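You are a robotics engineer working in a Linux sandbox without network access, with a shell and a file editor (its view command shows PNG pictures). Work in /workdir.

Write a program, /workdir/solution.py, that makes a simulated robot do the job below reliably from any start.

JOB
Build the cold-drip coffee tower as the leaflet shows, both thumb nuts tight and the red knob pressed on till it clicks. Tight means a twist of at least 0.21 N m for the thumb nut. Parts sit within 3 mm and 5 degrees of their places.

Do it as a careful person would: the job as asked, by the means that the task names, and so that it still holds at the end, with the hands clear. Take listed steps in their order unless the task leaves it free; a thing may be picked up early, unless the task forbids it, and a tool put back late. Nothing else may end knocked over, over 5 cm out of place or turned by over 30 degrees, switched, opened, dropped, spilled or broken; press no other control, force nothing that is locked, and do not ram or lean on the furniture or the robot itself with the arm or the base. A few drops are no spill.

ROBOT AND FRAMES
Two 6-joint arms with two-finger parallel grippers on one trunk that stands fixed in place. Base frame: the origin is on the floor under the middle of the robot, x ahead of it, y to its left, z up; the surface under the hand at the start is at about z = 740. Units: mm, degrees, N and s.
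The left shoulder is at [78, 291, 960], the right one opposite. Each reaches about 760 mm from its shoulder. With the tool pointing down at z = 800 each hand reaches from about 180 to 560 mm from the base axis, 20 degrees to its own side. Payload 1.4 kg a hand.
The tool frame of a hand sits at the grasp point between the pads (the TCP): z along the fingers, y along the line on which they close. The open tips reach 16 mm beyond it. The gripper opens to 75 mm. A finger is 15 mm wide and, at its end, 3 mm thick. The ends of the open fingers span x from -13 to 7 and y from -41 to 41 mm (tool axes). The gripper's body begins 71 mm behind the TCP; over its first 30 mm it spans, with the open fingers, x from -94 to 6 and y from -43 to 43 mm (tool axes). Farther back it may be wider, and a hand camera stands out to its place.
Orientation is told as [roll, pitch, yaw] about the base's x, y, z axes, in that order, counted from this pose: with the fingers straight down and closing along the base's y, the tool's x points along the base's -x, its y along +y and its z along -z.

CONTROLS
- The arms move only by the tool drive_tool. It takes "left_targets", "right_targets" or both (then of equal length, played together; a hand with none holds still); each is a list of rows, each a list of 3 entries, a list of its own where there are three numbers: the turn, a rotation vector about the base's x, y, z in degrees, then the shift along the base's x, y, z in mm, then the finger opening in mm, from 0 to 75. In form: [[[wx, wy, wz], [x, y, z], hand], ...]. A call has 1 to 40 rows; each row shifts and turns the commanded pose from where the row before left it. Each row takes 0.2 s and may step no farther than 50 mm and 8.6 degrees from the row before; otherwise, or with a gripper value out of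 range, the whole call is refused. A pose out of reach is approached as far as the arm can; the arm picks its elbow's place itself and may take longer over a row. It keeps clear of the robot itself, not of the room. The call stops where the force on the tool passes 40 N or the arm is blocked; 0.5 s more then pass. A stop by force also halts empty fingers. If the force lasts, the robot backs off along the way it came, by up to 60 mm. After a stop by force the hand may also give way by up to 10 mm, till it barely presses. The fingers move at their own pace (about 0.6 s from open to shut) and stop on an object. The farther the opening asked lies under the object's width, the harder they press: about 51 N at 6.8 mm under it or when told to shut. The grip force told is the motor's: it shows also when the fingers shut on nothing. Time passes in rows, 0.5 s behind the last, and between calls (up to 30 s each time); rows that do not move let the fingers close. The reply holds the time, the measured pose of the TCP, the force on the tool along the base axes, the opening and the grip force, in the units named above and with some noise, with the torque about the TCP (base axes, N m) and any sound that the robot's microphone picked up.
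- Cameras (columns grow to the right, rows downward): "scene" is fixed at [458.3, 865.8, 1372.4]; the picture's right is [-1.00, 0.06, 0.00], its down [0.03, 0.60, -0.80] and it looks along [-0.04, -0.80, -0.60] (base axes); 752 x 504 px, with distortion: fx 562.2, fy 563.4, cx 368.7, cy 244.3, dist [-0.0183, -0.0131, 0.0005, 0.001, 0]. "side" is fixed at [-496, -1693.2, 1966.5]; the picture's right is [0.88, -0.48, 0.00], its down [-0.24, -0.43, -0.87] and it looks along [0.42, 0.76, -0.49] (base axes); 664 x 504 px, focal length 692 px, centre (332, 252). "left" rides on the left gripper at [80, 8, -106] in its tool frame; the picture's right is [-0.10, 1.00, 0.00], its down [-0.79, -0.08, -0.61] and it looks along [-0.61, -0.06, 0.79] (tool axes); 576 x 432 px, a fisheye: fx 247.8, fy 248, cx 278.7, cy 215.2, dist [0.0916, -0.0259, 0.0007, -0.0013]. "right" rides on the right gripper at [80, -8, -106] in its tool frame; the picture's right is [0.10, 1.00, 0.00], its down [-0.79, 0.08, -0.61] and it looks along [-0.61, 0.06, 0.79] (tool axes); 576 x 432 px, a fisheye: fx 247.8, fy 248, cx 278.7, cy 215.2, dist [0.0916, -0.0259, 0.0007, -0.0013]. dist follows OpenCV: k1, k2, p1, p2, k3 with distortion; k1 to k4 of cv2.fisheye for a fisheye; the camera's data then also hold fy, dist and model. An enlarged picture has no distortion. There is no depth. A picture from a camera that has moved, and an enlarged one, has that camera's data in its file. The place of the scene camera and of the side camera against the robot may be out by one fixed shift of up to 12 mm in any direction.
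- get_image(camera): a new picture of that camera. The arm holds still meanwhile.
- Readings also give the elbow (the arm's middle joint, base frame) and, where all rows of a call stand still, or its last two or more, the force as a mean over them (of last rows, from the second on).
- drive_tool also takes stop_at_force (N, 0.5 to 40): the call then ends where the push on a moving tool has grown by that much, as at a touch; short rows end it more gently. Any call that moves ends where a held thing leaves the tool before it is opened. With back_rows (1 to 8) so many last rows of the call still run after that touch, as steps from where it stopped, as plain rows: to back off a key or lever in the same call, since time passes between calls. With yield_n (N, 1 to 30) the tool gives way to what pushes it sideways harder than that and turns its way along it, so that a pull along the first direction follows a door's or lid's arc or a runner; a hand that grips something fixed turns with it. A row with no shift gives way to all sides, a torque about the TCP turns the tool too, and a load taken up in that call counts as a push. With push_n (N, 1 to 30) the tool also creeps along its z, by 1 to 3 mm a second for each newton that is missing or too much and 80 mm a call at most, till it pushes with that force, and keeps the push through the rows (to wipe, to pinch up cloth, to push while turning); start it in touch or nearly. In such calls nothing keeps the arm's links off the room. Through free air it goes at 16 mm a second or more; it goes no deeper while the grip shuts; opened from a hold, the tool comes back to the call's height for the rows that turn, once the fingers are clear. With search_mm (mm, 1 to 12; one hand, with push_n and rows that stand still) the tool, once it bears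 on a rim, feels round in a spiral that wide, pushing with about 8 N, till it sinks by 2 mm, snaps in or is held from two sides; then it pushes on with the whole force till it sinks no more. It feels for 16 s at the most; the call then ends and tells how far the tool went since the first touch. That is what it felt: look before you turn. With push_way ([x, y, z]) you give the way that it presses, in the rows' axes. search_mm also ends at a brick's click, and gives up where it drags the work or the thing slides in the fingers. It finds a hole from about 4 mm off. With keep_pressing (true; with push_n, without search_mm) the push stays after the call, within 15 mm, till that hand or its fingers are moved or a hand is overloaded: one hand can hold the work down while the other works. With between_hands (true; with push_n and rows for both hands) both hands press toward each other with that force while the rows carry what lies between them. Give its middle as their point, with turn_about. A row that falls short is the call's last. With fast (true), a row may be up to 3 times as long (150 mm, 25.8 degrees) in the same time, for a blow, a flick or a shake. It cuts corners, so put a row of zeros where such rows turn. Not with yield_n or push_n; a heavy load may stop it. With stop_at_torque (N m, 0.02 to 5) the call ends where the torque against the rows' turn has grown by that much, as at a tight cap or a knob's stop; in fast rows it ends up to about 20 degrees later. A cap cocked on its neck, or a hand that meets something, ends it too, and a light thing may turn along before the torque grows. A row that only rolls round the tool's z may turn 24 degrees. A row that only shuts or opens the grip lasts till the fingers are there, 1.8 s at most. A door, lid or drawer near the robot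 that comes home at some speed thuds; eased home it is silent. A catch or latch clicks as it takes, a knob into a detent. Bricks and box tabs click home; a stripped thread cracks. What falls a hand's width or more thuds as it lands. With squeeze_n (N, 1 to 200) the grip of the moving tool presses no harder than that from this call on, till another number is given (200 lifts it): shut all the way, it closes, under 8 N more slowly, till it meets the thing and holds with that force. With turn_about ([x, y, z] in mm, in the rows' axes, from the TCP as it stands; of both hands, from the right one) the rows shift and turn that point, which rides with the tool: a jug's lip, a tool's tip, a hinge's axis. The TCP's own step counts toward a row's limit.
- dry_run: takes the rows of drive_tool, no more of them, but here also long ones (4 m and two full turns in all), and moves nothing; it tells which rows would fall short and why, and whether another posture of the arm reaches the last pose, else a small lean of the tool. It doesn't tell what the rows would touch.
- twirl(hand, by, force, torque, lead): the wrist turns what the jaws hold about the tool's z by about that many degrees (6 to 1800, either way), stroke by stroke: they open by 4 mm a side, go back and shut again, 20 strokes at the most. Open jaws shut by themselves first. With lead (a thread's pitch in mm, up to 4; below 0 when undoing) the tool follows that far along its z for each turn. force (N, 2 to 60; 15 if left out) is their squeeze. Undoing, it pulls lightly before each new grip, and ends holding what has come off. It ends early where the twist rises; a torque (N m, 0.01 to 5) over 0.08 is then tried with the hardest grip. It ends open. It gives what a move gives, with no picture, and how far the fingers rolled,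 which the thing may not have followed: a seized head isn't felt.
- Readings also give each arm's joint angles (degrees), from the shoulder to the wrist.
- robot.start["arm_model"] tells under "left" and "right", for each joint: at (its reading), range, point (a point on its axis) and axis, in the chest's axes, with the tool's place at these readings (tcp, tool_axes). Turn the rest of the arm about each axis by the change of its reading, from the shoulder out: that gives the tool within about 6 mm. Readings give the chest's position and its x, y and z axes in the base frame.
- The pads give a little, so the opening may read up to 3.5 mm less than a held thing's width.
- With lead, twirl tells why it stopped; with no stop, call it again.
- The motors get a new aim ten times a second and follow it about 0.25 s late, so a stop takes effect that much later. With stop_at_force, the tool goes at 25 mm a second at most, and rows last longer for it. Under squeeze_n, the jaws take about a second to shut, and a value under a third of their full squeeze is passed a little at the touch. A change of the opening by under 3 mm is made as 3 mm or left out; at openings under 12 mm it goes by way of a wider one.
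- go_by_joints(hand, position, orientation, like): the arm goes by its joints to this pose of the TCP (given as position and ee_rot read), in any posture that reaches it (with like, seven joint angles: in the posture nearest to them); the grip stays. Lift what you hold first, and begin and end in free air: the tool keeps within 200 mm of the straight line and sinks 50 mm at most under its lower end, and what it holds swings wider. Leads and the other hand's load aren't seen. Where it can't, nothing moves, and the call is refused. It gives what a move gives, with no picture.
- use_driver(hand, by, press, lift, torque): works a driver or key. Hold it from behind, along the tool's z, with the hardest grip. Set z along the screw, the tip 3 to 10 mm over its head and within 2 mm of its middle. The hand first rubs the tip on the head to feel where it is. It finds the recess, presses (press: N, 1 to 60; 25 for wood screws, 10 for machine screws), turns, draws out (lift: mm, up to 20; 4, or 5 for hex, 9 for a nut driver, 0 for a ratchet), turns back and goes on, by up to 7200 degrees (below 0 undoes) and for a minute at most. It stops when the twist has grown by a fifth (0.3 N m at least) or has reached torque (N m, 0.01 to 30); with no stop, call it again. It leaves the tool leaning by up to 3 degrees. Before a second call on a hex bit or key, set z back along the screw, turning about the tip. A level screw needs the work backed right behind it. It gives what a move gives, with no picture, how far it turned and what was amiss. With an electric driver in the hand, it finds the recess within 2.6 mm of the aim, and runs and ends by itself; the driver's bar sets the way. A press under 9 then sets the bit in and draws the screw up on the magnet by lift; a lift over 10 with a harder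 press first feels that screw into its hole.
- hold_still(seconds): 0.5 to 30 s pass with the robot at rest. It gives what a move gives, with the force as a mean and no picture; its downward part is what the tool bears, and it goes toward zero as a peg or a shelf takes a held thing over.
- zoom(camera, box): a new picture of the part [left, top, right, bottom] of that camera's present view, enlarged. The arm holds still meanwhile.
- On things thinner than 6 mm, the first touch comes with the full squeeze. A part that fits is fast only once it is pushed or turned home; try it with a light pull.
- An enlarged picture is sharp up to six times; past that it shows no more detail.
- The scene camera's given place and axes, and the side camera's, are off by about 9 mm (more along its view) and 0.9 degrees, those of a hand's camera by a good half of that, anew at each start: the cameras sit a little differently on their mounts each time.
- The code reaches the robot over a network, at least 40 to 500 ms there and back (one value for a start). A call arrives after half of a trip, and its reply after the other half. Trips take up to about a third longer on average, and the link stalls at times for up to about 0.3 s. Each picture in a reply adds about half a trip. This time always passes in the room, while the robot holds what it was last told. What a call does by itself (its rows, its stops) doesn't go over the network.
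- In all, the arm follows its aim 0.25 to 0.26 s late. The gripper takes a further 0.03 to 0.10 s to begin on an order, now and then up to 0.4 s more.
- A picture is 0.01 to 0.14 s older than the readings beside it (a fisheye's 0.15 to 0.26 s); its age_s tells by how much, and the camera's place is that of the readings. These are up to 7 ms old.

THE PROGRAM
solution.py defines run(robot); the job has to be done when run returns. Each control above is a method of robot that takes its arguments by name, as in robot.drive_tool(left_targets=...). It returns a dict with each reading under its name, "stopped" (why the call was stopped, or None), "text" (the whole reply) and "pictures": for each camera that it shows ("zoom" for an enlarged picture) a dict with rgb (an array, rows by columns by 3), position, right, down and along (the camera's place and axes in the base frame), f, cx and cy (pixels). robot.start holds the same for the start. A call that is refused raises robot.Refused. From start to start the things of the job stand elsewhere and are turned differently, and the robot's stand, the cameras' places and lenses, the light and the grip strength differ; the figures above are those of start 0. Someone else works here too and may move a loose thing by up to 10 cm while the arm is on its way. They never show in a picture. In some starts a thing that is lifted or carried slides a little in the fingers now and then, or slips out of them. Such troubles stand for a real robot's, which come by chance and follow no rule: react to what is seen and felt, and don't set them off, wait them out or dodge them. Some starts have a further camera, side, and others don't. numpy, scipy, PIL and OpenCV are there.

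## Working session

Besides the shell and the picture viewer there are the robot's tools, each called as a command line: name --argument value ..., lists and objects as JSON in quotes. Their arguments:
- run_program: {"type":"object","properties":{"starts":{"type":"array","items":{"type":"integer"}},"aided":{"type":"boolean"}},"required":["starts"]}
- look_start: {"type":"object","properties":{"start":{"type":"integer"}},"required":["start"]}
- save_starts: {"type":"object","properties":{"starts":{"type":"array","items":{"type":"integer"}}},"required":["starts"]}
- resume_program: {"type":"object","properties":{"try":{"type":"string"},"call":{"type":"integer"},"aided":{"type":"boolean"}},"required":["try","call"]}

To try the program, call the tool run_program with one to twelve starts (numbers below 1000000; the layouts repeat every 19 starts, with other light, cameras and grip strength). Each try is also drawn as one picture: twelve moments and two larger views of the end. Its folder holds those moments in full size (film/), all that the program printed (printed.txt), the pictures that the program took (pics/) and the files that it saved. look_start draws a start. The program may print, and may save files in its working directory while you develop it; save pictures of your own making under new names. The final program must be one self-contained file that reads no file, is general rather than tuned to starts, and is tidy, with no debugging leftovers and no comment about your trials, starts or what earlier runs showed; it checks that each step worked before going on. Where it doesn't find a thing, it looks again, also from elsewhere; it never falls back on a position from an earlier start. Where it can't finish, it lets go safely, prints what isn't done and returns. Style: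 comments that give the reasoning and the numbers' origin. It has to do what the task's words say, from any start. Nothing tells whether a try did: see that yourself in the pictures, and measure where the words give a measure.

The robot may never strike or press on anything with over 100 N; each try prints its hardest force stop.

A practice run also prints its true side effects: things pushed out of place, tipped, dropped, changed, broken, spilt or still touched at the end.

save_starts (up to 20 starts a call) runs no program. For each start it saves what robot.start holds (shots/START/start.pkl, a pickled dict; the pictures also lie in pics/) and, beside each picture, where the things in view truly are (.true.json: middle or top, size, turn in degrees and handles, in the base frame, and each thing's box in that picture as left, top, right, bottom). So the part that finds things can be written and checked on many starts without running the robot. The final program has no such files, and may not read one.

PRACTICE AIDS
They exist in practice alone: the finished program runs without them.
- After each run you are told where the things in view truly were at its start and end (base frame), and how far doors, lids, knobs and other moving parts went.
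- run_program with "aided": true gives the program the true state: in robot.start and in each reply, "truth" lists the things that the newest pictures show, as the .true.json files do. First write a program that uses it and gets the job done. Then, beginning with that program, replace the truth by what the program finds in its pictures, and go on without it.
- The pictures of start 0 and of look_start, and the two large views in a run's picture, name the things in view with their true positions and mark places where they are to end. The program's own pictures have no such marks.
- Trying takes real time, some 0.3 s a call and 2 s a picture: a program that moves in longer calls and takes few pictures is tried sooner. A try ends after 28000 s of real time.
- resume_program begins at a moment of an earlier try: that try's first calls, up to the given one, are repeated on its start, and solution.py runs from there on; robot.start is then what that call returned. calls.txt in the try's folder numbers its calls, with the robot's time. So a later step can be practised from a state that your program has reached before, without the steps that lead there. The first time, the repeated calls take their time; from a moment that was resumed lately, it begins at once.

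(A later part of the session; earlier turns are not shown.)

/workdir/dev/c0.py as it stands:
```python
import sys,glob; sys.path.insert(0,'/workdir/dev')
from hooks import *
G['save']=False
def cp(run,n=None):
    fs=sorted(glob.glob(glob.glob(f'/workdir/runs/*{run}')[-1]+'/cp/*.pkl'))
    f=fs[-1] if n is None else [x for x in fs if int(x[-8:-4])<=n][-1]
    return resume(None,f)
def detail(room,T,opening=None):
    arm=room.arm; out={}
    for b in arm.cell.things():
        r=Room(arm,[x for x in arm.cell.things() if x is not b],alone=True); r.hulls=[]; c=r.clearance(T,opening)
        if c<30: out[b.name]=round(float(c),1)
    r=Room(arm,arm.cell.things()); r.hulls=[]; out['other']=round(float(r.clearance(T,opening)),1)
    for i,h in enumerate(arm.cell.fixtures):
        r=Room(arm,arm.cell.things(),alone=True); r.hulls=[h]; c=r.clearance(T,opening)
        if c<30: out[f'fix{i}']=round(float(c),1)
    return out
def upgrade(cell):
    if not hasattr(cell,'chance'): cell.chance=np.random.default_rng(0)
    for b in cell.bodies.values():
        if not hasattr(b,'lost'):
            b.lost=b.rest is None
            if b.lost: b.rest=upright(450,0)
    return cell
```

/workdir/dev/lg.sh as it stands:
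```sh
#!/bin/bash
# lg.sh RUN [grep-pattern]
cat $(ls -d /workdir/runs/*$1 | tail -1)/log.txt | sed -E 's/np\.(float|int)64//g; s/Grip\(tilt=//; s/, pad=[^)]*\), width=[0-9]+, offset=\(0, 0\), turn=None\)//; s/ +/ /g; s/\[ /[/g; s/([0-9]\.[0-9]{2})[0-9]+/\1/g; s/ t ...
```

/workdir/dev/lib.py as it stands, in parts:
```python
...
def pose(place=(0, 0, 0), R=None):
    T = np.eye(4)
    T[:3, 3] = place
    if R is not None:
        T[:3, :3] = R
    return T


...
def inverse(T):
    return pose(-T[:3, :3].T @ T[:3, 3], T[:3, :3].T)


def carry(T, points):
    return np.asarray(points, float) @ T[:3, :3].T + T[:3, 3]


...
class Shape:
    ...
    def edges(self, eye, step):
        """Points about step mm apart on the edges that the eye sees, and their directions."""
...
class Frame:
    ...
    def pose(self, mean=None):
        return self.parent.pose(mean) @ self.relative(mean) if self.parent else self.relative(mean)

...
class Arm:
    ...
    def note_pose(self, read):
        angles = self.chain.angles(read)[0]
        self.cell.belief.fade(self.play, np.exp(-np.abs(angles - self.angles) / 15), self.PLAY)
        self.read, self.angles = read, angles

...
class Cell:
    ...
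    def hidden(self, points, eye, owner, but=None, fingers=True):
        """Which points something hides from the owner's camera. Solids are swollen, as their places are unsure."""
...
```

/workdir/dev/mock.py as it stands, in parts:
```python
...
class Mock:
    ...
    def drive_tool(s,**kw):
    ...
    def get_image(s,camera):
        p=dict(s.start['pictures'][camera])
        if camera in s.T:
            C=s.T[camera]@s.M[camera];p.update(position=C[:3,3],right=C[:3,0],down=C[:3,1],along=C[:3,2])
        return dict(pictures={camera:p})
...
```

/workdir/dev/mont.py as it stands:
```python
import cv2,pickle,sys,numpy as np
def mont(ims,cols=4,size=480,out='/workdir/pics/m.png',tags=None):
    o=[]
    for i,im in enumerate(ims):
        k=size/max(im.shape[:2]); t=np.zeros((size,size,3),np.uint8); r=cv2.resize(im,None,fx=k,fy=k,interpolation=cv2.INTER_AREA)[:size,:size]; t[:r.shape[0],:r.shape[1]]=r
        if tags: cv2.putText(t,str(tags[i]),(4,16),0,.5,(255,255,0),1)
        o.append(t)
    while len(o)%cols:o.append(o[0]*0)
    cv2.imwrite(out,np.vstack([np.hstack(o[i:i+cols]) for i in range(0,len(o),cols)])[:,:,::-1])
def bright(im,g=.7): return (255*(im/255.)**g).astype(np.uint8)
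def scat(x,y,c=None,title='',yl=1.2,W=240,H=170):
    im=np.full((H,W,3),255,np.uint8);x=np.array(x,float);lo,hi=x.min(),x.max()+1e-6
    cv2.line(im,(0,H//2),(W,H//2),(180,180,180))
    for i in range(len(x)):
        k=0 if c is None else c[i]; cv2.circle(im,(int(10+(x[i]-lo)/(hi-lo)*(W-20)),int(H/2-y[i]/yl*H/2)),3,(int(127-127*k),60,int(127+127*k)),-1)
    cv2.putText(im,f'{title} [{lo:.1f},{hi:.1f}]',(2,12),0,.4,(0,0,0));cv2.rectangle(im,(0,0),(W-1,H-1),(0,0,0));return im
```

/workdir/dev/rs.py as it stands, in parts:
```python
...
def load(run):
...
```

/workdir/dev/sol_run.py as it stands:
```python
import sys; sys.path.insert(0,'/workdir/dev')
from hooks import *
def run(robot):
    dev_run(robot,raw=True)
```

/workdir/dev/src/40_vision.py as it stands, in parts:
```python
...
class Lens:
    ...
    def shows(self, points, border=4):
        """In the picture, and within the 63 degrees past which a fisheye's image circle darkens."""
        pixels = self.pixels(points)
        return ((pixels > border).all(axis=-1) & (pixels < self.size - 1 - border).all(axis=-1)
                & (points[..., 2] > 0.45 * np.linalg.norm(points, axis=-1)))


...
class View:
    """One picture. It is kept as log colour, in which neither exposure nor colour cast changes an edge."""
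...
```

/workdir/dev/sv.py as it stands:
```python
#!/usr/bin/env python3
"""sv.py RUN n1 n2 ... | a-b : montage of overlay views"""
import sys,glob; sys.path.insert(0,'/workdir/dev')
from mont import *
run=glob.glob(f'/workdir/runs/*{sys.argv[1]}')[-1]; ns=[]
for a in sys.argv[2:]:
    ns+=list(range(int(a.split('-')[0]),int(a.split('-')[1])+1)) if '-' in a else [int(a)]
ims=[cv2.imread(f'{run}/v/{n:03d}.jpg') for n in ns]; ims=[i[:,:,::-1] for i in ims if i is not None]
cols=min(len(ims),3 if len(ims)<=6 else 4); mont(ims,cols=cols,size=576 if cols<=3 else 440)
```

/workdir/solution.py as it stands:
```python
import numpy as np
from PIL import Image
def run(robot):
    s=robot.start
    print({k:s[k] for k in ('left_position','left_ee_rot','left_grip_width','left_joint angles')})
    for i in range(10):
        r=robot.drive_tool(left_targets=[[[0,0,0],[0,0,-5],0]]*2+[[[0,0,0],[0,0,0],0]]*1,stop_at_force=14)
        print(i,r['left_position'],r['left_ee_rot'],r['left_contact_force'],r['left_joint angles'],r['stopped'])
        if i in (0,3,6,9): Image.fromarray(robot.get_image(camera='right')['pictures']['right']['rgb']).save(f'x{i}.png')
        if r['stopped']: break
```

resume_program --try "032_start25" --call 162 --aided true

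```text
start 25: the program ran to its end; ended at 277 s after 14 calls; force stops 0; side effects: cd long1 is still touched; picture: runs/033_start25/film.png
truly, at the start (base frame, mm): dripper base middle [361.0, -28.0, 852.0], turned 6.0 degrees; long spacer middle [582.0, 280.0, 800.0], turned -79.0 degrees; short spacer middle [601.0, 182.0, 785.0], turned -79.0 degrees; walnut shelf middle [481.0, 293.0, 746.0], turned 89.0 degrees; long spacer middle [591.0, 231.0, 800.0], turned -79.0 degrees; short spacer middle [611.0, 133.0, 785.0], turned -79.0 degrees; walnut shelf middle [293.0, 190.0, 746.0], turned 116.0 degrees; coffee carafe middle [487.0, -140.0, 777.0], turned -90.0 degrees; filter cup middle [492.0, -239.0, 773.0], turned -84.0 degrees; mesh filter middle [473.0, 136.0, 754.0], turned -79.0 degrees; shower disc middle [406.0, -217.0, 748.0], turned -97.0 degrees; seat collar middle [371.0, -328.0, 748.0], turned -24.0 degrees; water reservoir middle [403.0, -421.0, 779.0], turned -43.0 degrees; valve rod middle [620.0, 84.0, 799.0], turned -79.0 degrees; reservoir lid middle [274.0, -198.0, 748.0], turned -26.0 degrees; thumb nut middle [521.0, 436.0, 747.0], turned 74.0 degrees
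truly, at the end (base frame, mm): dripper base middle [288.0, 9.0, 852.0], turned 87.0 degrees; long spacer middle [291.0, 71.0, 808.0], turned -139.0 degrees; short spacer middle [601.0, 182.0, 785.0], turned -79.0 degrees; walnut shelf middle [481.0, 293.0, 746.0], turned 89.0 degrees; long spacer middle [293.0, -75.0, 1009.0], turned -127.0 degrees; short spacer middle [610.0, 133.0, 785.0], turned -79.0 degrees; walnut shelf middle [293.0, 190.0, 746.0], turned 116.0 degrees; coffee carafe middle [487.0, -140.0, 777.0], turned -90.0 degrees; filter cup middle [492.0, -239.0, 773.0], turned -84.0 degrees; mesh filter middle [473.0, 136.0, 754.0], turned -79.0 degrees; shower disc middle [406.0, -217.0, 748.0], turned -97.0 degrees; seat collar middle [371.0, -328.0, 748.0], turned -24.0 degrees; water reservoir middle [403.0, -421.0, 779.0], turned -43.0 degrees; valve rod middle [620.0, 84.0, 799.0], turned -79.0 degrees; reservoir lid middle [274.0, -198.0, 748.0], turned -26.0 degrees; thumb nut middle [521.0, 436.0, 747.0], turned 74.0 degrees
{'left_position': [299.9, -49.9, 1032.7], 'left_ee_rot': [6.8, -62.6, -68.3], 'left_grip_width': 16.1, 'left_joint angles': [53.9, -8.3, 0.0, 121.1, 4.6, 84.0, -6.6]}
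0 [303.3, -53.4, 1031.7] [8.0, -64.6, -69.2] [-1.6, 1.7, 5.5] [53.8, -8.1, 0.0, 122.8, 0.6, 84.0, -6.6] None
1 [305.9, -56.7, 1029.9] [9.4, -66.7, -70.5] [-1.1, 1.5, 6.4] [53.8, -7.9, 0.0, 124.7, -3.8, 84.0, -6.6] None
2 [308.8, -61.6, 1028.1] [11.0, -68.8, -72.2] [-1.2, -0.2, 8.3] [53.8, -7.1, 0.0, 126.4, -8.4, 83.9, -6.6] None
3 [311.5, -66.1, 1026.1] [12.8, -70.7, -73.9] [-0.6, -1.2, 7.7] [53.8, -6.3, 0.0, 127.9, -12.7, 83.8, -6.5] None
4 [312.6, -68.0, 1023.7] [14.7, -72.4, -75.8] [-0.7, 0.1, 9.3] [53.9, -5.9, 0.0, 129.7, -16.6, 83.7, -6.5] None
5 [314.3, -71.1, 1021.2] [17.0, -74.0, -78.1] [0.0, -1.0, 12.1] [53.9, -5.0, 0.0, 131.2, -20.7, 83.7, -6.5] None
6 [316.9, -74.7, 1018.8] [20.4, -75.8, -81.3] [-0.3, -1.9, 12.4] [53.9, -3.9, 0.0, 132.6, -25.4, 83.7, -6.5] None
7 [318.3, -77.5, 1015.9] [24.5, -77.6, -85.5] [1.0, -3.3, 14.0] [53.9, -2.7, 0.0, 134.3, -30.2, 83.6, -6.5] None
8 [319.4, -79.7, 1011.7] [27.6, -78.6, -88.5] [1.1, -4.7, 14.9] [54.0, -1.5, 0.0, 135.4, -33.8, 83.6, -6.5] None
9 [320.4, -81.4, 1007.4] [31.2, -79.5, -92.1] [2.2, -5.3, 16.1] [54.0, -0.2, 0.0, 136.6, -37.4, 83.6, -6.5] None
```

```bash
cd /workdir; cp dev/sol_run.py solution.py; cat > dev/q9.py <<'E'
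import sys,pickle,glob,numpy as np
d=sys.argv[1]; a,b=map(int,sys.argv[2].split('-')); name=sys.argv[3]; tn=sys.argv[4]
for n in range(a,b+1):
    try: p=pickle.load(open(f'runs/{d}/v/{n:03d}.pkl','rb'))
    except Exception as e: continue
    T=p['bodies'].get(name); B=p['bodies']['base']
    t=[(x['centre'],x['tilt']) for x in p['truth'] if tn in x['name']]; tb=[(x['centre'],x['tilt']) for x in p['truth'] if 'base' in x['name']]
    print(n,p['camera'],'est',T[:3,3].round(1),'base',B[:3,3].round(1),'truth',t,tb)
E
python3 dev/q9.py 032_start25 64-70 'long 1' long; python3 dev/q9.py 032_start28 70-73 'long 1' long; python3 dev/sv.py 032_start25 4 66-69
```

```text
64 right est [288.9 -57.3 962. ] base [291.5   4.  740. ] truth [([291.0, 71.0, 808.0], 0), ([283.0, -56.0, 1014.0], 0)] [([288.0, 9.0, 852.0], 0)]
65 left est [289.3 -57.8 963.1] base [291.5   4.  740. ] truth [([291.0, 71.0, 808.0], 0), ([283.0, -56.0, 1014.0], 0)] [([288.0, 9.0, 852.0], 0)]
66 right est [288.4 -58.2 967.3] base [291.2   3.6 740. ] truth [([291.0, 71.0, 808.0], 0), ([283.0, -56.0, 1019.0], 1)] [([288.0, 9.0, 852.0], 0)]
67 left est [288.9 -58.7 968.3] base [291.2   3.6 740. ] truth [([291.0, 71.0, 808.0], 0), ([283.0, -56.0, 1019.0], 1)] [([288.0, 9.0, 852.0], 0)]
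68 right est [287.5 -58.7 961.2] base [291.    3.3 740. ] truth [([291.0, 71.0, 808.0], 0), ([282.0, -57.0, 1013.0], 0)] [([288.0, 9.0, 852.0], 0)]
69 left est [288.2 -59.  961.8] base [291.    3.3 740. ] truth [([291.0, 71.0, 808.0], 0), ([282.0, -57.0, 1013.0], 0)] [([288.0, 9.0, 852.0], 0)]
70 right est [287.8 -59.5 960.8] base [280.1   4.8 740. ] truth [([281.0, 72.0, 808.0], 0), ([283.0, -59.0, 1013.0], 1)] [([278.0, 11.0, 852.0], 0)]
70 right est [294.8 -62.2 963.8] base [289.8  -3.2 740. ] truth [([277.0, 58.0, 808.0], 0), ([284.0, -65.0, 1015.0], 1)] [([281.0, -4.0, 852.0], 0)]
71 left est [294.5 -63.4 964.4] base [290.5  -2.7 740. ] truth [([277.0, 58.0, 808.0], 0), ([284.0, -65.0, 1015.0], 1)] [([281.0, -4.0, 852.0], 0)]
72 right est [296.2 -64.7 961.3] base [290.6  -2.5 740. ] truth [([277.0, 58.0, 808.0], 0), ([286.0, -67.0, 1012.0], 1)] [([281.0, -4.0, 852.0], 0)]
73 left est [296.4 -65.3 961.3] base [290.7  -2.5 740. ] truth [([277.0, 58.0, 808.0], 0), ([286.0, -67.0, 1012.0], 1)] [([281.0, -4.0, 852.0], 0)]
```

View /workdir/pics/m.png

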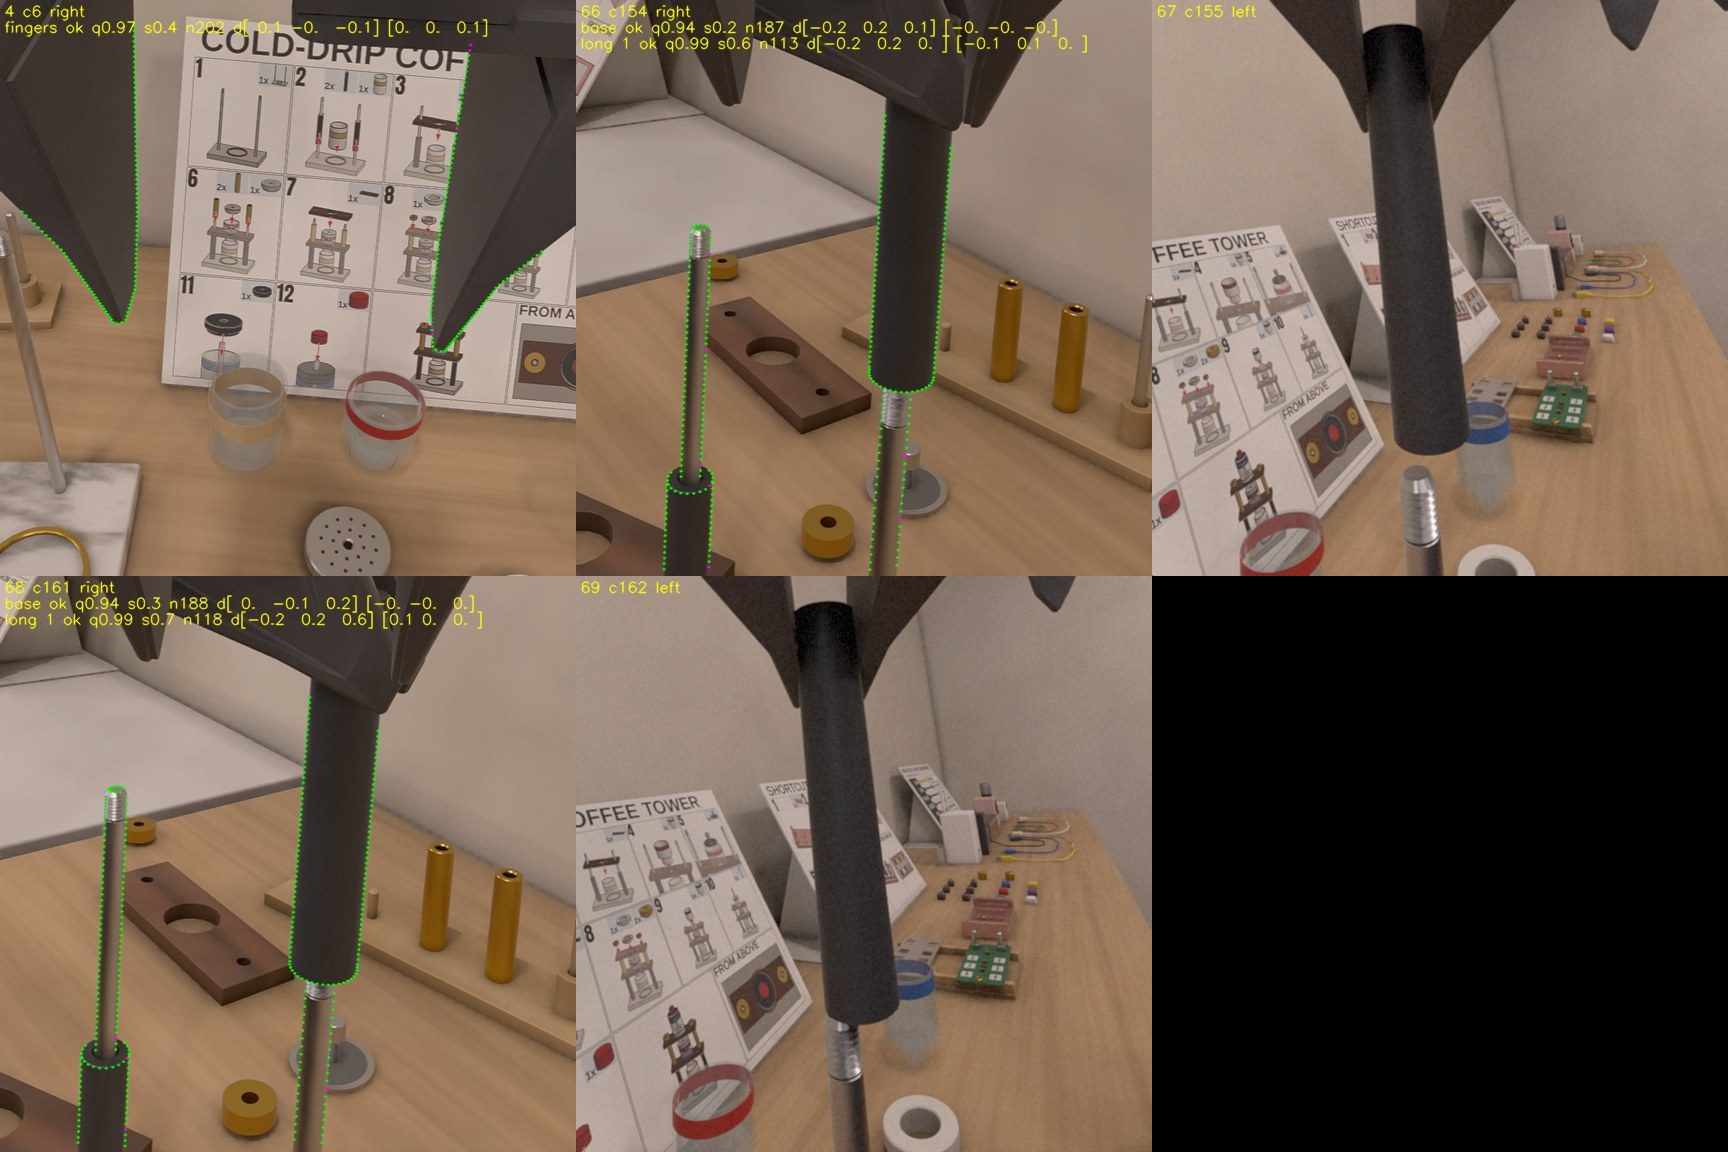

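```bash
cd /workdir; cat > dev/q10.py <<'E'
import sys; sys.path.insert(0,'/workdir/dev')
from c0 import *
import glob
p=pickle.load(open('runs/032_start25/v/067.pkl','rb'))
n=max(int(f[-8:-4]) for f in glob.glob('runs/032_start25/cp/*.pkl') if int(f[-8:-4])<150)
cell,tag,_=cp('032_start25',n)
for a in cell.arms: a.note_pose(p['arms'][a.side][1]); a.width=p['arms'][a.side][2]
L=cell.arms[0]
cell.bodies['long 1'].put(None,p['bodies']['long 1'],np.zeros(6))
view=View(L.camera,p['picture'],{a:a.read for a in cell.arms})
base=cell.bodies['base']; T=inverse(view.camera.pose())@base.pose(); eye=view.camera.pose()[:3,3]
step = np.clip(5 * np.linalg.norm(T[:3, 3]) / view.lens.focal[0], 1, 4); print(step,view.lens.focal,eye,p['pose'][:3,3])
pts,ways=base.shape.edges(carry(inverse(base.pose()),eye),step)
k=view.lens.shows(carry(T,pts)); print(len(pts),k.sum(),pts[k].round(1).tolist())
print(cell.hidden(carry(base.pose(),pts[k]),eye,L,base))
E
python3 dev/q10.py; sed -n '/^class Lens/,$p' dev/src/40_vision.py
```

```text
3.343637585310164 [439.3 439.3] [ 236.31   50.73 1024.69] [ 237.45   52.09 1024.03]
587 18 [[-59.2, 0.0, 224.0], [-59.7, 1.6, 224.0], [-61.1, 2.7, 224.0], [-62.9, 2.7, 224.0], [-64.3, 1.6, 224.0], [-64.8, 0.0, 224.0], [-64.3, -1.6, 224.0], [-62.9, -2.7, 224.0], [-61.1, -2.7, 224.0], [-59.7, -1.6, 224.0], [-63.8, 3.4, 210.2], [-63.8, 3.4, 213.5], [-63.8, 3.4, 216.9], [-63.8, 3.4, 220.3], [-60.0, -3.2, 210.2], [-60.0, -3.2, 213.5], [-60.0, -3.2, 216.9], [-60.0, -3.2, 220.3]]
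[False False False  True  True  True  True  True  True False False False False False False False False False]
class Lens:
    """Maps points in a camera's axes to the pixels of a fisheye picture or of an enlarged, undistorted one."""

    def __init__(self, picture):
        self.focal = np.array([picture["f"], picture.get("fy", picture["f"])])
        self.centre = np.array([picture["cx"], picture["cy"]])
        self.size = np.array(picture["rgb"].shape[1::-1])
        self.dist = picture["dist"] if picture.get("model") == "fisheye" else None

    def pixels(self, points):
        flat, depth = points[..., :2], points[..., 2:]
        if self.dist is None:
            return self.centre + self.focal * np.clip(flat / np.maximum(depth, 1e-3), -5, 5)
        out = np.linalg.norm(flat, axis=-1, keepdims=True) + 1e-9
        angle = np.minimum(np.arctan2(out, depth), 1.5)
        return self.centre + self.focal * flat / out * angle * np.polyval([*self.dist[::-1], 1], angle ** 2)

    def shows(self, points, border=4):
        """In the picture, and within the 63 degrees past which a fisheye's image circle darkens."""
        pixels = self.pixels(points)
        return ((pixels > border).all(axis=-1) & (pixels < self.size - 1 - border).all(axis=-1)
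                & (points[..., 2] > 0.45 * np.linalg.norm(points, axis=-1)))


def camera_pose(picture):
    return pose(picture["position"], frame(picture["right"], picture["down"], picture["along"]))


class Camera(Frame):
    """A hand's camera. Its mount is off by a good half of a fixed camera's 9 mm and 0.9 degrees."""

    def __init__(self, arm, picture):
        super().__init__(arm.cell.belief)
        self.lens = Lens(picture)
        self.put(arm, inverse(arm.read) @ camera_pose(picture), [4, 4, 4, 0.35, 0.35, 0.35])

    def box(self, points):
        """The square to enlarge so that it holds the points, or None if they are out of view."""
        points = carry(inverse(self.pose()), points)
        pixels = self.lens.pixels(points[self.lens.shows(points)])
        if len(pixels) == 0:
            return None
        # Enlarging more than six times shows no more detail.
        half = np.clip(np.ptp(pixels, axis=0).max() / 2, self.lens.size[0] / 12, self.lens.size[1] / 2 - 1)
        middle = np.clip((pixels.min(axis=0) + pixels.max(axis=0)) / 2, half, self.lens.size - 1 - half)
        return [int(value) for value in (*(middle - half), *(middle + half))]


def sample(image, pixels, mode=cv2.INTER_LINEAR):
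    pixels = pixels.astype(np.float32)
    return cv2.remap(image, pixels[..., 0], pixels[..., 1], mode, borderMode=cv2.BORDER_REPLICATE)


def blurred(image, sigma):
    return cv2.GaussianBlur(image, (0, 0), sigma)


def doubled(normals):
    """Directions at twice their angle, so that light-to-dark and dark-to-light count alike."""
    x, y = normals[..., 0], normals[..., 1]
    return np.stack([x * x - y * y, 2 * x * y], axis=-1)


def edge_field(image, faint):
    """Each pixel's doubled edge normal, of length near 1 where the contrast is well over faint."""
    slopes = np.stack([cv2.Sobel(image, cv2.CV_32F, *order, scale=1 / 8) for order in ((1, 0), (0, 1))], axis=-1)
    field = doubled(slopes).sum(axis=2)
    return field / (np.linalg.norm(field, axis=-1, keepdims=True) + faint ** 2)


class View:
    """One picture. It is kept as log colour, in which neither exposure nor colour cast changes an edge."""

    FAINT = 0.035       # change of log colour per pixel that wood grain and noise stay under

    def __init__(self, camera, picture, reads):
        self.camera, self.lens, self.reads = camera, Lens(picture), reads
        self.image = blurred(np.log(picture["rgb"].astype(np.float32) + 16), 0.8)
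        self.field, self.fields = edge_field(self.image, self.FAINT), {}

    def draw(self, T, points, ways):
        """Pixels and normals of edge points, and how the pixels move per mm or degree of the part."""
        pixels = self.lens.pixels(carry(T, points))
        motion = np.stack([self.lens.pixels(carry(T, points + step)) - pixels for step in np.eye(3) * 0.1], 2) * 10
        tangents = np.einsum("nij,nj->ni", motion, ways)
        normals = tangents[:, ::-1] * (1, -1) / (np.linalg.norm(tangents, axis=1, keepdims=True) + 1e-9)
        return pixels, normals, np.dstack([motion, np.radians(np.cross(points[:, None], motion))])

    def agreement(self, pixels, normals, blur):
        """How well edges at these pixels lie along the picture's, to within blur pixels."""
        blur = 2 ** round(np.log2(max(blur, 1)))
        if blur not in self.fields:
            self.fields[blur] = blurred(self.field, blur).astype(np.float32)
        return np.einsum("...nk,nk->...n", sample(self.fields[blur], pixels), doubled(normals).astype(np.float32))

    def search(self, pixels, normals, motion, cov):
        """The twist that lays the drawn edges best on the picture's.

        Rods and rims have many parallel edges, each a false fit to get stuck on. So twists
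        are drawn from all that the covariance allows, and the best breed in ever finer steps.
        """
        chance, root = self.camera.parent.cell.chance, np.linalg.cholesky(cov)
        few = chance.permutation(len(pixels))[:130]
        pixels, normals, motion = pixels[few], normals[few], motion[few] @ root
        across = np.einsum("ni,nij->nj", normals, motion)
        spread = np.percentile(np.linalg.norm(across, axis=1), 85)
        motion = motion.reshape(-1, 6).T.astype(np.float32)
        draws = 1.5 * chance.normal(size=(int(np.clip(300 * spread, 600, 4000)), 6))
        for step in np.geomspace(max(spread / 3, 1.5), 0.7, 4 + int(spread > 10)):
            moved = pixels + (draws.astype(np.float32) @ motion).reshape(len(draws), -1, 2)
            score = np.maximum(self.agreement(moved, normals, step * 0.7), 0).mean(axis=1)
            order = np.argsort(-score * (1 - 0.004 * (draws ** 2).sum(axis=1)))     # ties go to the nearer one
            best = draws[order[0]]
            scatter = np.linalg.cholesky(np.linalg.inv(2 * np.eye(6) + across.T @ across / len(few) / (step / 2) ** 2))
            draws = draws[order[:40]]
            draws = np.vstack([draws, draws.repeat(25, axis=0) + chance.normal(size=(1000, 6)) @ scatter.T])
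        return root @ best

    def nearest_edges(self, pixels, normals, sigma):
        """Along each normal: the offset to the picture's edge, and how sure that match is (0 to 1)."""
        offsets = np.arange(-int(2.5 * sigma) - 2.5, int(2.5 * sigma) + 2.6, 0.5)
        lines = pixels[:, None] + offsets[:, None] * normals[:, None]
        aside = (normals[:, ::-1] * (1, -1))[:, None]
        profile = np.mean([sample(self.image, lines + k * aside, cv2.INTER_CUBIC) for k in (-1.5, 0, 1.5)], axis=0)
        contrast = np.linalg.norm(profile[:, 2:] - profile[:, :-2], axis=2)
        before, here, after = contrast[:, :-2], contrast[:, 1:-1], contrast[:, 2:]
        peak = (here > before) & (here >= after)
        offsets = offsets[2:-2] + peak * 0.25 * (before - after) / np.minimum(before + after - 2 * here, -1e-6)
        parallel = (sample(self.field, lines[:, 2:-2]) * doubled(normals)[:, None]).sum(axis=2)
        weights = peak * np.maximum(parallel, 0) * np.exp(-0.5 * (offsets / sigma) ** 2)
        total = weights.sum(axis=1)
        return (weights * offsets).sum(axis=1) / (total + 1e-9), np.minimum(total / 0.5, 1)

    def fit(self, T, cov, points, ways):
        """Fit a part that is expected at T (camera axes) with the given covariance.

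        Returns what the picture tells about the part's twist from T, as information matrix
        and pull; then the fit's quality and surprise.
        """
        cov = cov + 1e-6 * np.eye(6)
        prior = np.linalg.inv(cov)
        pixels, normals, motion = self.draw(T, points, ways)
        twist = self.search(pixels, normals, motion, cov)
        # Sizes are known to about 0.15 mm and edges to 0.3 px. These errors are shared by
        # neighbouring points, so all points together count as no more than 16.
        noise = np.hypot(0.3, 0.15 * self.lens.focal[0] / np.linalg.norm(carry(T, points), axis=1).mean())
        share = min(16 / len(points), 0.2)
        # Growing the part by 0.1 mm is a seventh unknown: it keeps size from passing for distance.
        outward = points - points.mean(axis=0)
        outward *= 0.1 / np.sqrt((outward ** 2).sum(axis=1).mean())
        for sigma in np.geomspace(max(3 * noise, 2.5), max(noise, 0.8), 5):
            pixels, normals, motion = self.draw(nudged(T, twist), points, ways)
            slopes = np.einsum("ni,nij->nj", normals, motion)
            offsets, sure = self.nearest_edges(pixels, normals, sigma)
            weights = sure * share / noise ** 2
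            growth = (slopes[:, :3] * outward).sum(axis=1)
            mixed = slopes.T @ (weights * growth)
            weighted = slopes.T * weights - np.outer(mixed, weights * growth) / (1 + weights @ growth ** 2)
            information, pull = weighted @ slopes, weighted @ (offsets + slopes @ twist)
            twist = np.linalg.solve(information + prior, pull)
        return information, pull, sure.mean(), np.sqrt(twist @ prior @ twist)


# A measurement of a pose. Quality is the share of the drawn edges that found an edge, surprise
# how many standard deviations it lies from the expected pose, share how much of it is in view, and
# count how many edge points that makes.
Fit = collections.namedtuple("Fit", "information pull quality surprise slopes share count")
```

```bash
cd /workdir; cat > solution.py <<'E'
import numpy as np
from PIL import Image
def run(robot):
    s=robot.start
    print([s[k] for k in ('left_position','left_ee_rot','left_grip_width')])
    for i in range(9):
        r=robot.drive_tool(left_targets=[[[0,0,0],[0,0,-5],0]]*2+[[[0,0,0],[0,0,0],0]]*1,stop_at_force=14)
        p=robot.get_image(camera='right')
        print(i,r['left_position'],r['left_ee_rot'],r['left_contact_force'],r['left_joint angles'][4],[(t['centre'],t['tilt']) for t in p['truth'] if 'long' in t['name'] and t['centre'][2]>900 or 'base' in t['name']])
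        Image.fromarray(p['pictures']['right']['rgb']).save(f'x{i}.png')
        if r['stopped']: break
E
```

```text
(no output)
```

resume_program --try "032_start28" --call 181 --aided true

```text
start 28: the program ran to its end; ended at 328 s after 18 calls; force stops 0; side effects: cd base is still touched; cd long1 is still touched; cd long1 does not stay where it was left; picture: runs/034_start28/film.png
truly, at the start (base frame, mm): dripper base middle [447.0, -75.0, 852.0], turned -91.0 degrees; long spacer middle [528.0, 277.0, 800.0], turned -87.0 degrees; short spacer middle [534.0, 177.0, 785.0], turned -87.0 degrees; walnut shelf middle [437.0, 162.0, 746.0], turned -92.0 degrees; long spacer middle [531.0, 227.0, 800.0], turned -87.0 degrees; short spacer middle [537.0, 127.0, 785.0], turned -87.0 degrees; walnut shelf middle [269.0, -86.0, 746.0], turned -98.0 degrees; coffee carafe middle [572.0, -33.0, 777.0], turned -139.0 degrees; filter cup middle [507.0, -256.0, 773.0], turned 114.0 degrees; mesh filter middle [347.0, -414.0, 754.0], turned -16.0 degrees; shower disc middle [447.0, -370.0, 748.0], turned -87.0 degrees; seat collar middle [413.0, -506.0, 748.0], turned 99.0 degrees; water reservoir middle [541.0, -444.0, 779.0], turned 164.0 degrees; valve rod middle [540.0, 77.0, 799.0], turned -87.0 degrees; reservoir lid middle [365.0, -221.0, 748.0], turned -119.0 degrees; thumb nut middle [667.0, -57.0, 747.0], turned -91.0 degrees
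truly, at the end (base frame, mm): dripper base middle [269.0, -20.0, 855.0], turned -74.0 degrees; long spacer middle [251.0, 41.0, 814.0], turned -149.0 degrees; short spacer middle [534.0, 177.0, 785.0], turned -87.0 degrees; walnut shelf middle [437.0, 162.0, 746.0], turned -92.0 degrees; long spacer middle [291.0, -88.0, 994.0], turned -127.0 degrees; short spacer middle [537.0, 127.0, 785.0], turned -87.0 degrees; walnut shelf middle [271.0, -220.0, 746.0], turned -90.0 degrees; coffee carafe middle [572.0, -33.0, 777.0], turned -139.0 degrees; filter cup middle [507.0, -256.0, 773.0], turned 114.0 degrees; mesh filter middle [347.0, -414.0, 754.0], turned -16.0 degrees; shower disc middle [447.0, -370.0, 748.0], turned -87.0 degrees; seat collar middle [413.0, -506.0, 748.0], turned 99.0 degrees; water reservoir middle [541.0, -444.0, 779.0], turned 164.0 degrees; valve rod middle [540.0, 77.0, 799.0], turned -87.0 degrees; reservoir lid middle [365.0, -221.0, 748.0], turned -119.0 degrees; thumb nut middle [667.0, -57.0, 747.0], turned -91.0 degrees
[[285.2, -71.4, 1056.8], [-4.4, -68.5, -56.5], 15.8]
0 [287.8, -75.4, 1055.0] [-4.7, -70.2, -56.2] [-2.0, 1.4, 3.1] -3.9 [([281.0, -4.0, 852.0], 0), ([288.0, -70.0, 1012.0], 4)]
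1 [287.9, -76.9, 1047.1] [-5.0, -71.0, -56.0] [0.8, -1.1, 1.1] -7.2 [([281.0, -4.0, 852.0], 0), ([288.0, -70.0, 1004.0], 7)]
2 [288.7, -77.6, 1040.0] [-5.2, -71.5, -55.8] [-2.1, 3.0, 6.1] -9.9 [([281.0, -4.0, 852.0], 0), ([288.0, -70.0, 997.0], 7)]
3 [289.2, -81.8, 1038.6] [-6.5, -73.5, -54.9] [-2.5, 3.4, 6.8] -14.1 [([275.0, -8.0, 852.0], 0), ([288.0, -74.0, 997.0], 7)]
4 [289.0, -84.9, 1037.3] [-8.2, -75.5, -53.6] [-2.5, 2.2, 9.5] -18.4 [([270.0, -13.0, 852.0], 0), ([288.0, -78.0, 996.0], 7)]
5 [289.7, -88.5, 1036.1] [-10.6, -77.7, -51.6] [-3.0, 1.0, 9.5] -23.3 [([269.0, -15.0, 853.0], 1), ([288.0, -81.0, 996.0], 8)]
6 [290.8, -91.7, 1034.2] [-12.7, -79.5, -49.8] [-3.9, 2.0, 11.9] -27.4 [([268.0, -18.0, 853.0], 1), ([289.0, -84.0, 995.0], 8)]
7 [291.6, -94.2, 1032.0] [-15.6, -81.1, -46.9] [-3.7, 1.6, 12.6] -31.5 [([269.0, -19.0, 854.0], 2), ([290.0, -87.0, 995.0], 8)]
8 [292.5, -96.7, 1030.0] [-19.1, -82.8, -43.5] [-3.5, 1.8, 13.6] -35.7 [([269.0, -20.0, 855.0], 2), ([291.0, -88.0, 994.0], 8)]
```

```bash
cd /workdir; cp dev/sol_run.py solution.py; W=120 dev/lg.sh 032_start20 | awk '/CP shelf 1/{f=1} f{print} /DONE shelf 1/{exit}' | grep -E "inspect|down|lowered|TROUBLE|plan|closed|observer" | head -48
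```

```text
[243 r608] plan shelf 1 15.7 left (25, tip=2.5, pad=(1.5, 0, 12), width=56, offset=(0, 0), turn=0), (-88.80), (-86.04))
[253 r620] closed 55.2 [0.22 -0.76 0.57 -0.32 -0.16 0. ]
[259 r641] inspect [-3.3 0.23 22.14] lean 0.4 yaw -0.5
[262 r645] inspect [-1.5 -1.86 4.45] lean 0.2 yaw -0.2
[266 r650] down [0.27 -0.97 -1.07] [-1.7, 3.6, 5.0]
[268 r653] inspect [-0.47 -1. -0.04] lean 0.5 yaw 0.2
[271 r658] inspect [-0.18 -0.58 0.73] lean 0.5 yaw 0.2
[277 r665] down [0.36 -0. -1.79] [0.0, -0.2, 0.0]
[279 r668] inspect [0.32 0.32 -1.08] lean 0.5 yaw 0.4
[282 r674] inspect [0.65 -0.07 2.06] lean 0.8 yaw 0.4
[288 r681] down [-0.22 -0.57 -1.6 ] [-0.2, 0.5, -0.8]
[290 r684] inspect [0.13 0.27 -1.22] lean 0.4 yaw 0.4
[293 r689] inspect [0.8 -0.28 1.95] lean 0.8 yaw 0.5
[299 r695] down [-0.85 -0.17 -1.48] [0.6, 1.1, 5.9]
[301 r698] inspect [-1.02 0.03 -0.27] lean 0.4 yaw 0.4
[304 r703] inspect [-0.91 -0.52 1.97] lean 0.6 yaw 0.4
[309 r710] down [-0.32 -0.3 -1.12] [-2.3, 2.3, 1.5]
[311 r713] inspect [-0.71 -0.25 0. ] lean 0.4 yaw 0.5
[314 r718] inspect [-0.78 -0.32 3.4 ] lean 0.8 yaw 0.5
[317 r721] down [0.81 -0.43 -1.16] [-1.6, 2.6, 5.3]
[319 r725] inspect [-0.09 -0.66 0.03] lean 0.5 yaw 0.5
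[322 r729] inspect [-0.82 -0.47 1.11] lean 0.4 yaw 0.5
[324 r732] down [-1.02 0.19 -0.84] [-0.7, -0.4, 0.0]
[326 r734] inspect [-1.16 0.37 0.27] lean 0.4 yaw 0.5
[329 r739] inspect [-0.49 -0.36 3.88] lean 0.8 yaw 0.5
[331 r741] down [-0.69 -0.37 -1.25] [-1.3, 2.6, 0.5]
[333 r744] inspect [-0.58 -0.2 0.05] lean 0.5 yaw 0.5
[336 r749] inspect [-0.24 -0.35 2.67] lean 0.6 yaw 0.6
[337 r750] down [-0.56 -0.18 -0.67] [-1.3, 1.6, -0.5]
[339 r753] inspect [-0.45 -0.07 0.06] lean 0.4 yaw 0.6
[342 r758] inspect [-0.34 -0.04 3.62] lean 0.7 yaw 0.7
[346 r762] down [-0.06 -0.69 -1.74] [-1.6, 2.8, 1.7]
[348 r765] inspect [0.23 -0.05 -0.31] lean 0.4 yaw 0.7
[351 r770] inspect [0.42 0.06 3.17] lean 0.5 yaw 0.7
[351 r770] TROUBLE fitting the shelf does not go in
[354 r774] inspect [2.46 -2.13 21.78] lean 1.4 yaw 0.7
[358 r779] inspect [-0.56 0.44 3.76] lean 0.4 yaw 0.6
[360 r781] down [0.49 -0.71 -1.27] [-1.5, 4.0, 4.8]
[362 r784] inspect [0.31 -0.16 -0.61] lean 0.5 yaw 0.6
[365 r789] inspect [0.26 0.38 0.35] lean 0.5 yaw 0.6
[369 r794] down [-0.31 0.5 -0.99] [-1.5, 2.4, 0.7]
[371 r797] inspect [-1.16 0.31 -0.22] lean 0.5 yaw 0.5
[374 r802] inspect [-1.59 0.17 4.06] lean 0.9 yaw 0.3
[377 r806] down [1.52 0.14 -1.17] [-1.4, 3.0, 1.7]
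[379 r809] inspect [-0.12 -0.89 -0.17] lean 0.4 yaw 0.4
[382 r813] inspect [-0.12 -1.42 1.12] lean 0.5 yaw 0.3
[388 r819] down [0.31 0.72 -1. ] [-0.7, 0.9, 2.2]
[390 r822] inspect [-0.56 0.21 0.04] lean 0.4 yaw 0.3
```

```bash
cd /workdir; python3 - <<'E'
import pickle,glob
for f in sorted(glob.glob('runs/032_start20/v/*.pkl'))[95:175]:
    p=pickle.load(open(f,'rb'))
    if 'shelf 1' in p['bodies'] and 955<p['bodies']['shelf 1'][2,3]<975: print(f[-7:-4],end=' ')
E
python3 dev/sv.py 032_start20 4 128-130
```

```text
128 129 130 131 132 133 134 135 136 137 138 139 140 141 142 143 144 145 146 147 148 151 152 153 154 155 156 157 158 159 160 161 162 163 164 165 166 167 168 169 170 171 172 173 174 175 176 177 178 179 180 181 182 183 184 185 186 187 188 189 190 191 192 195 196 197 198 199 200 201 202 203 204 205 206 207 
```

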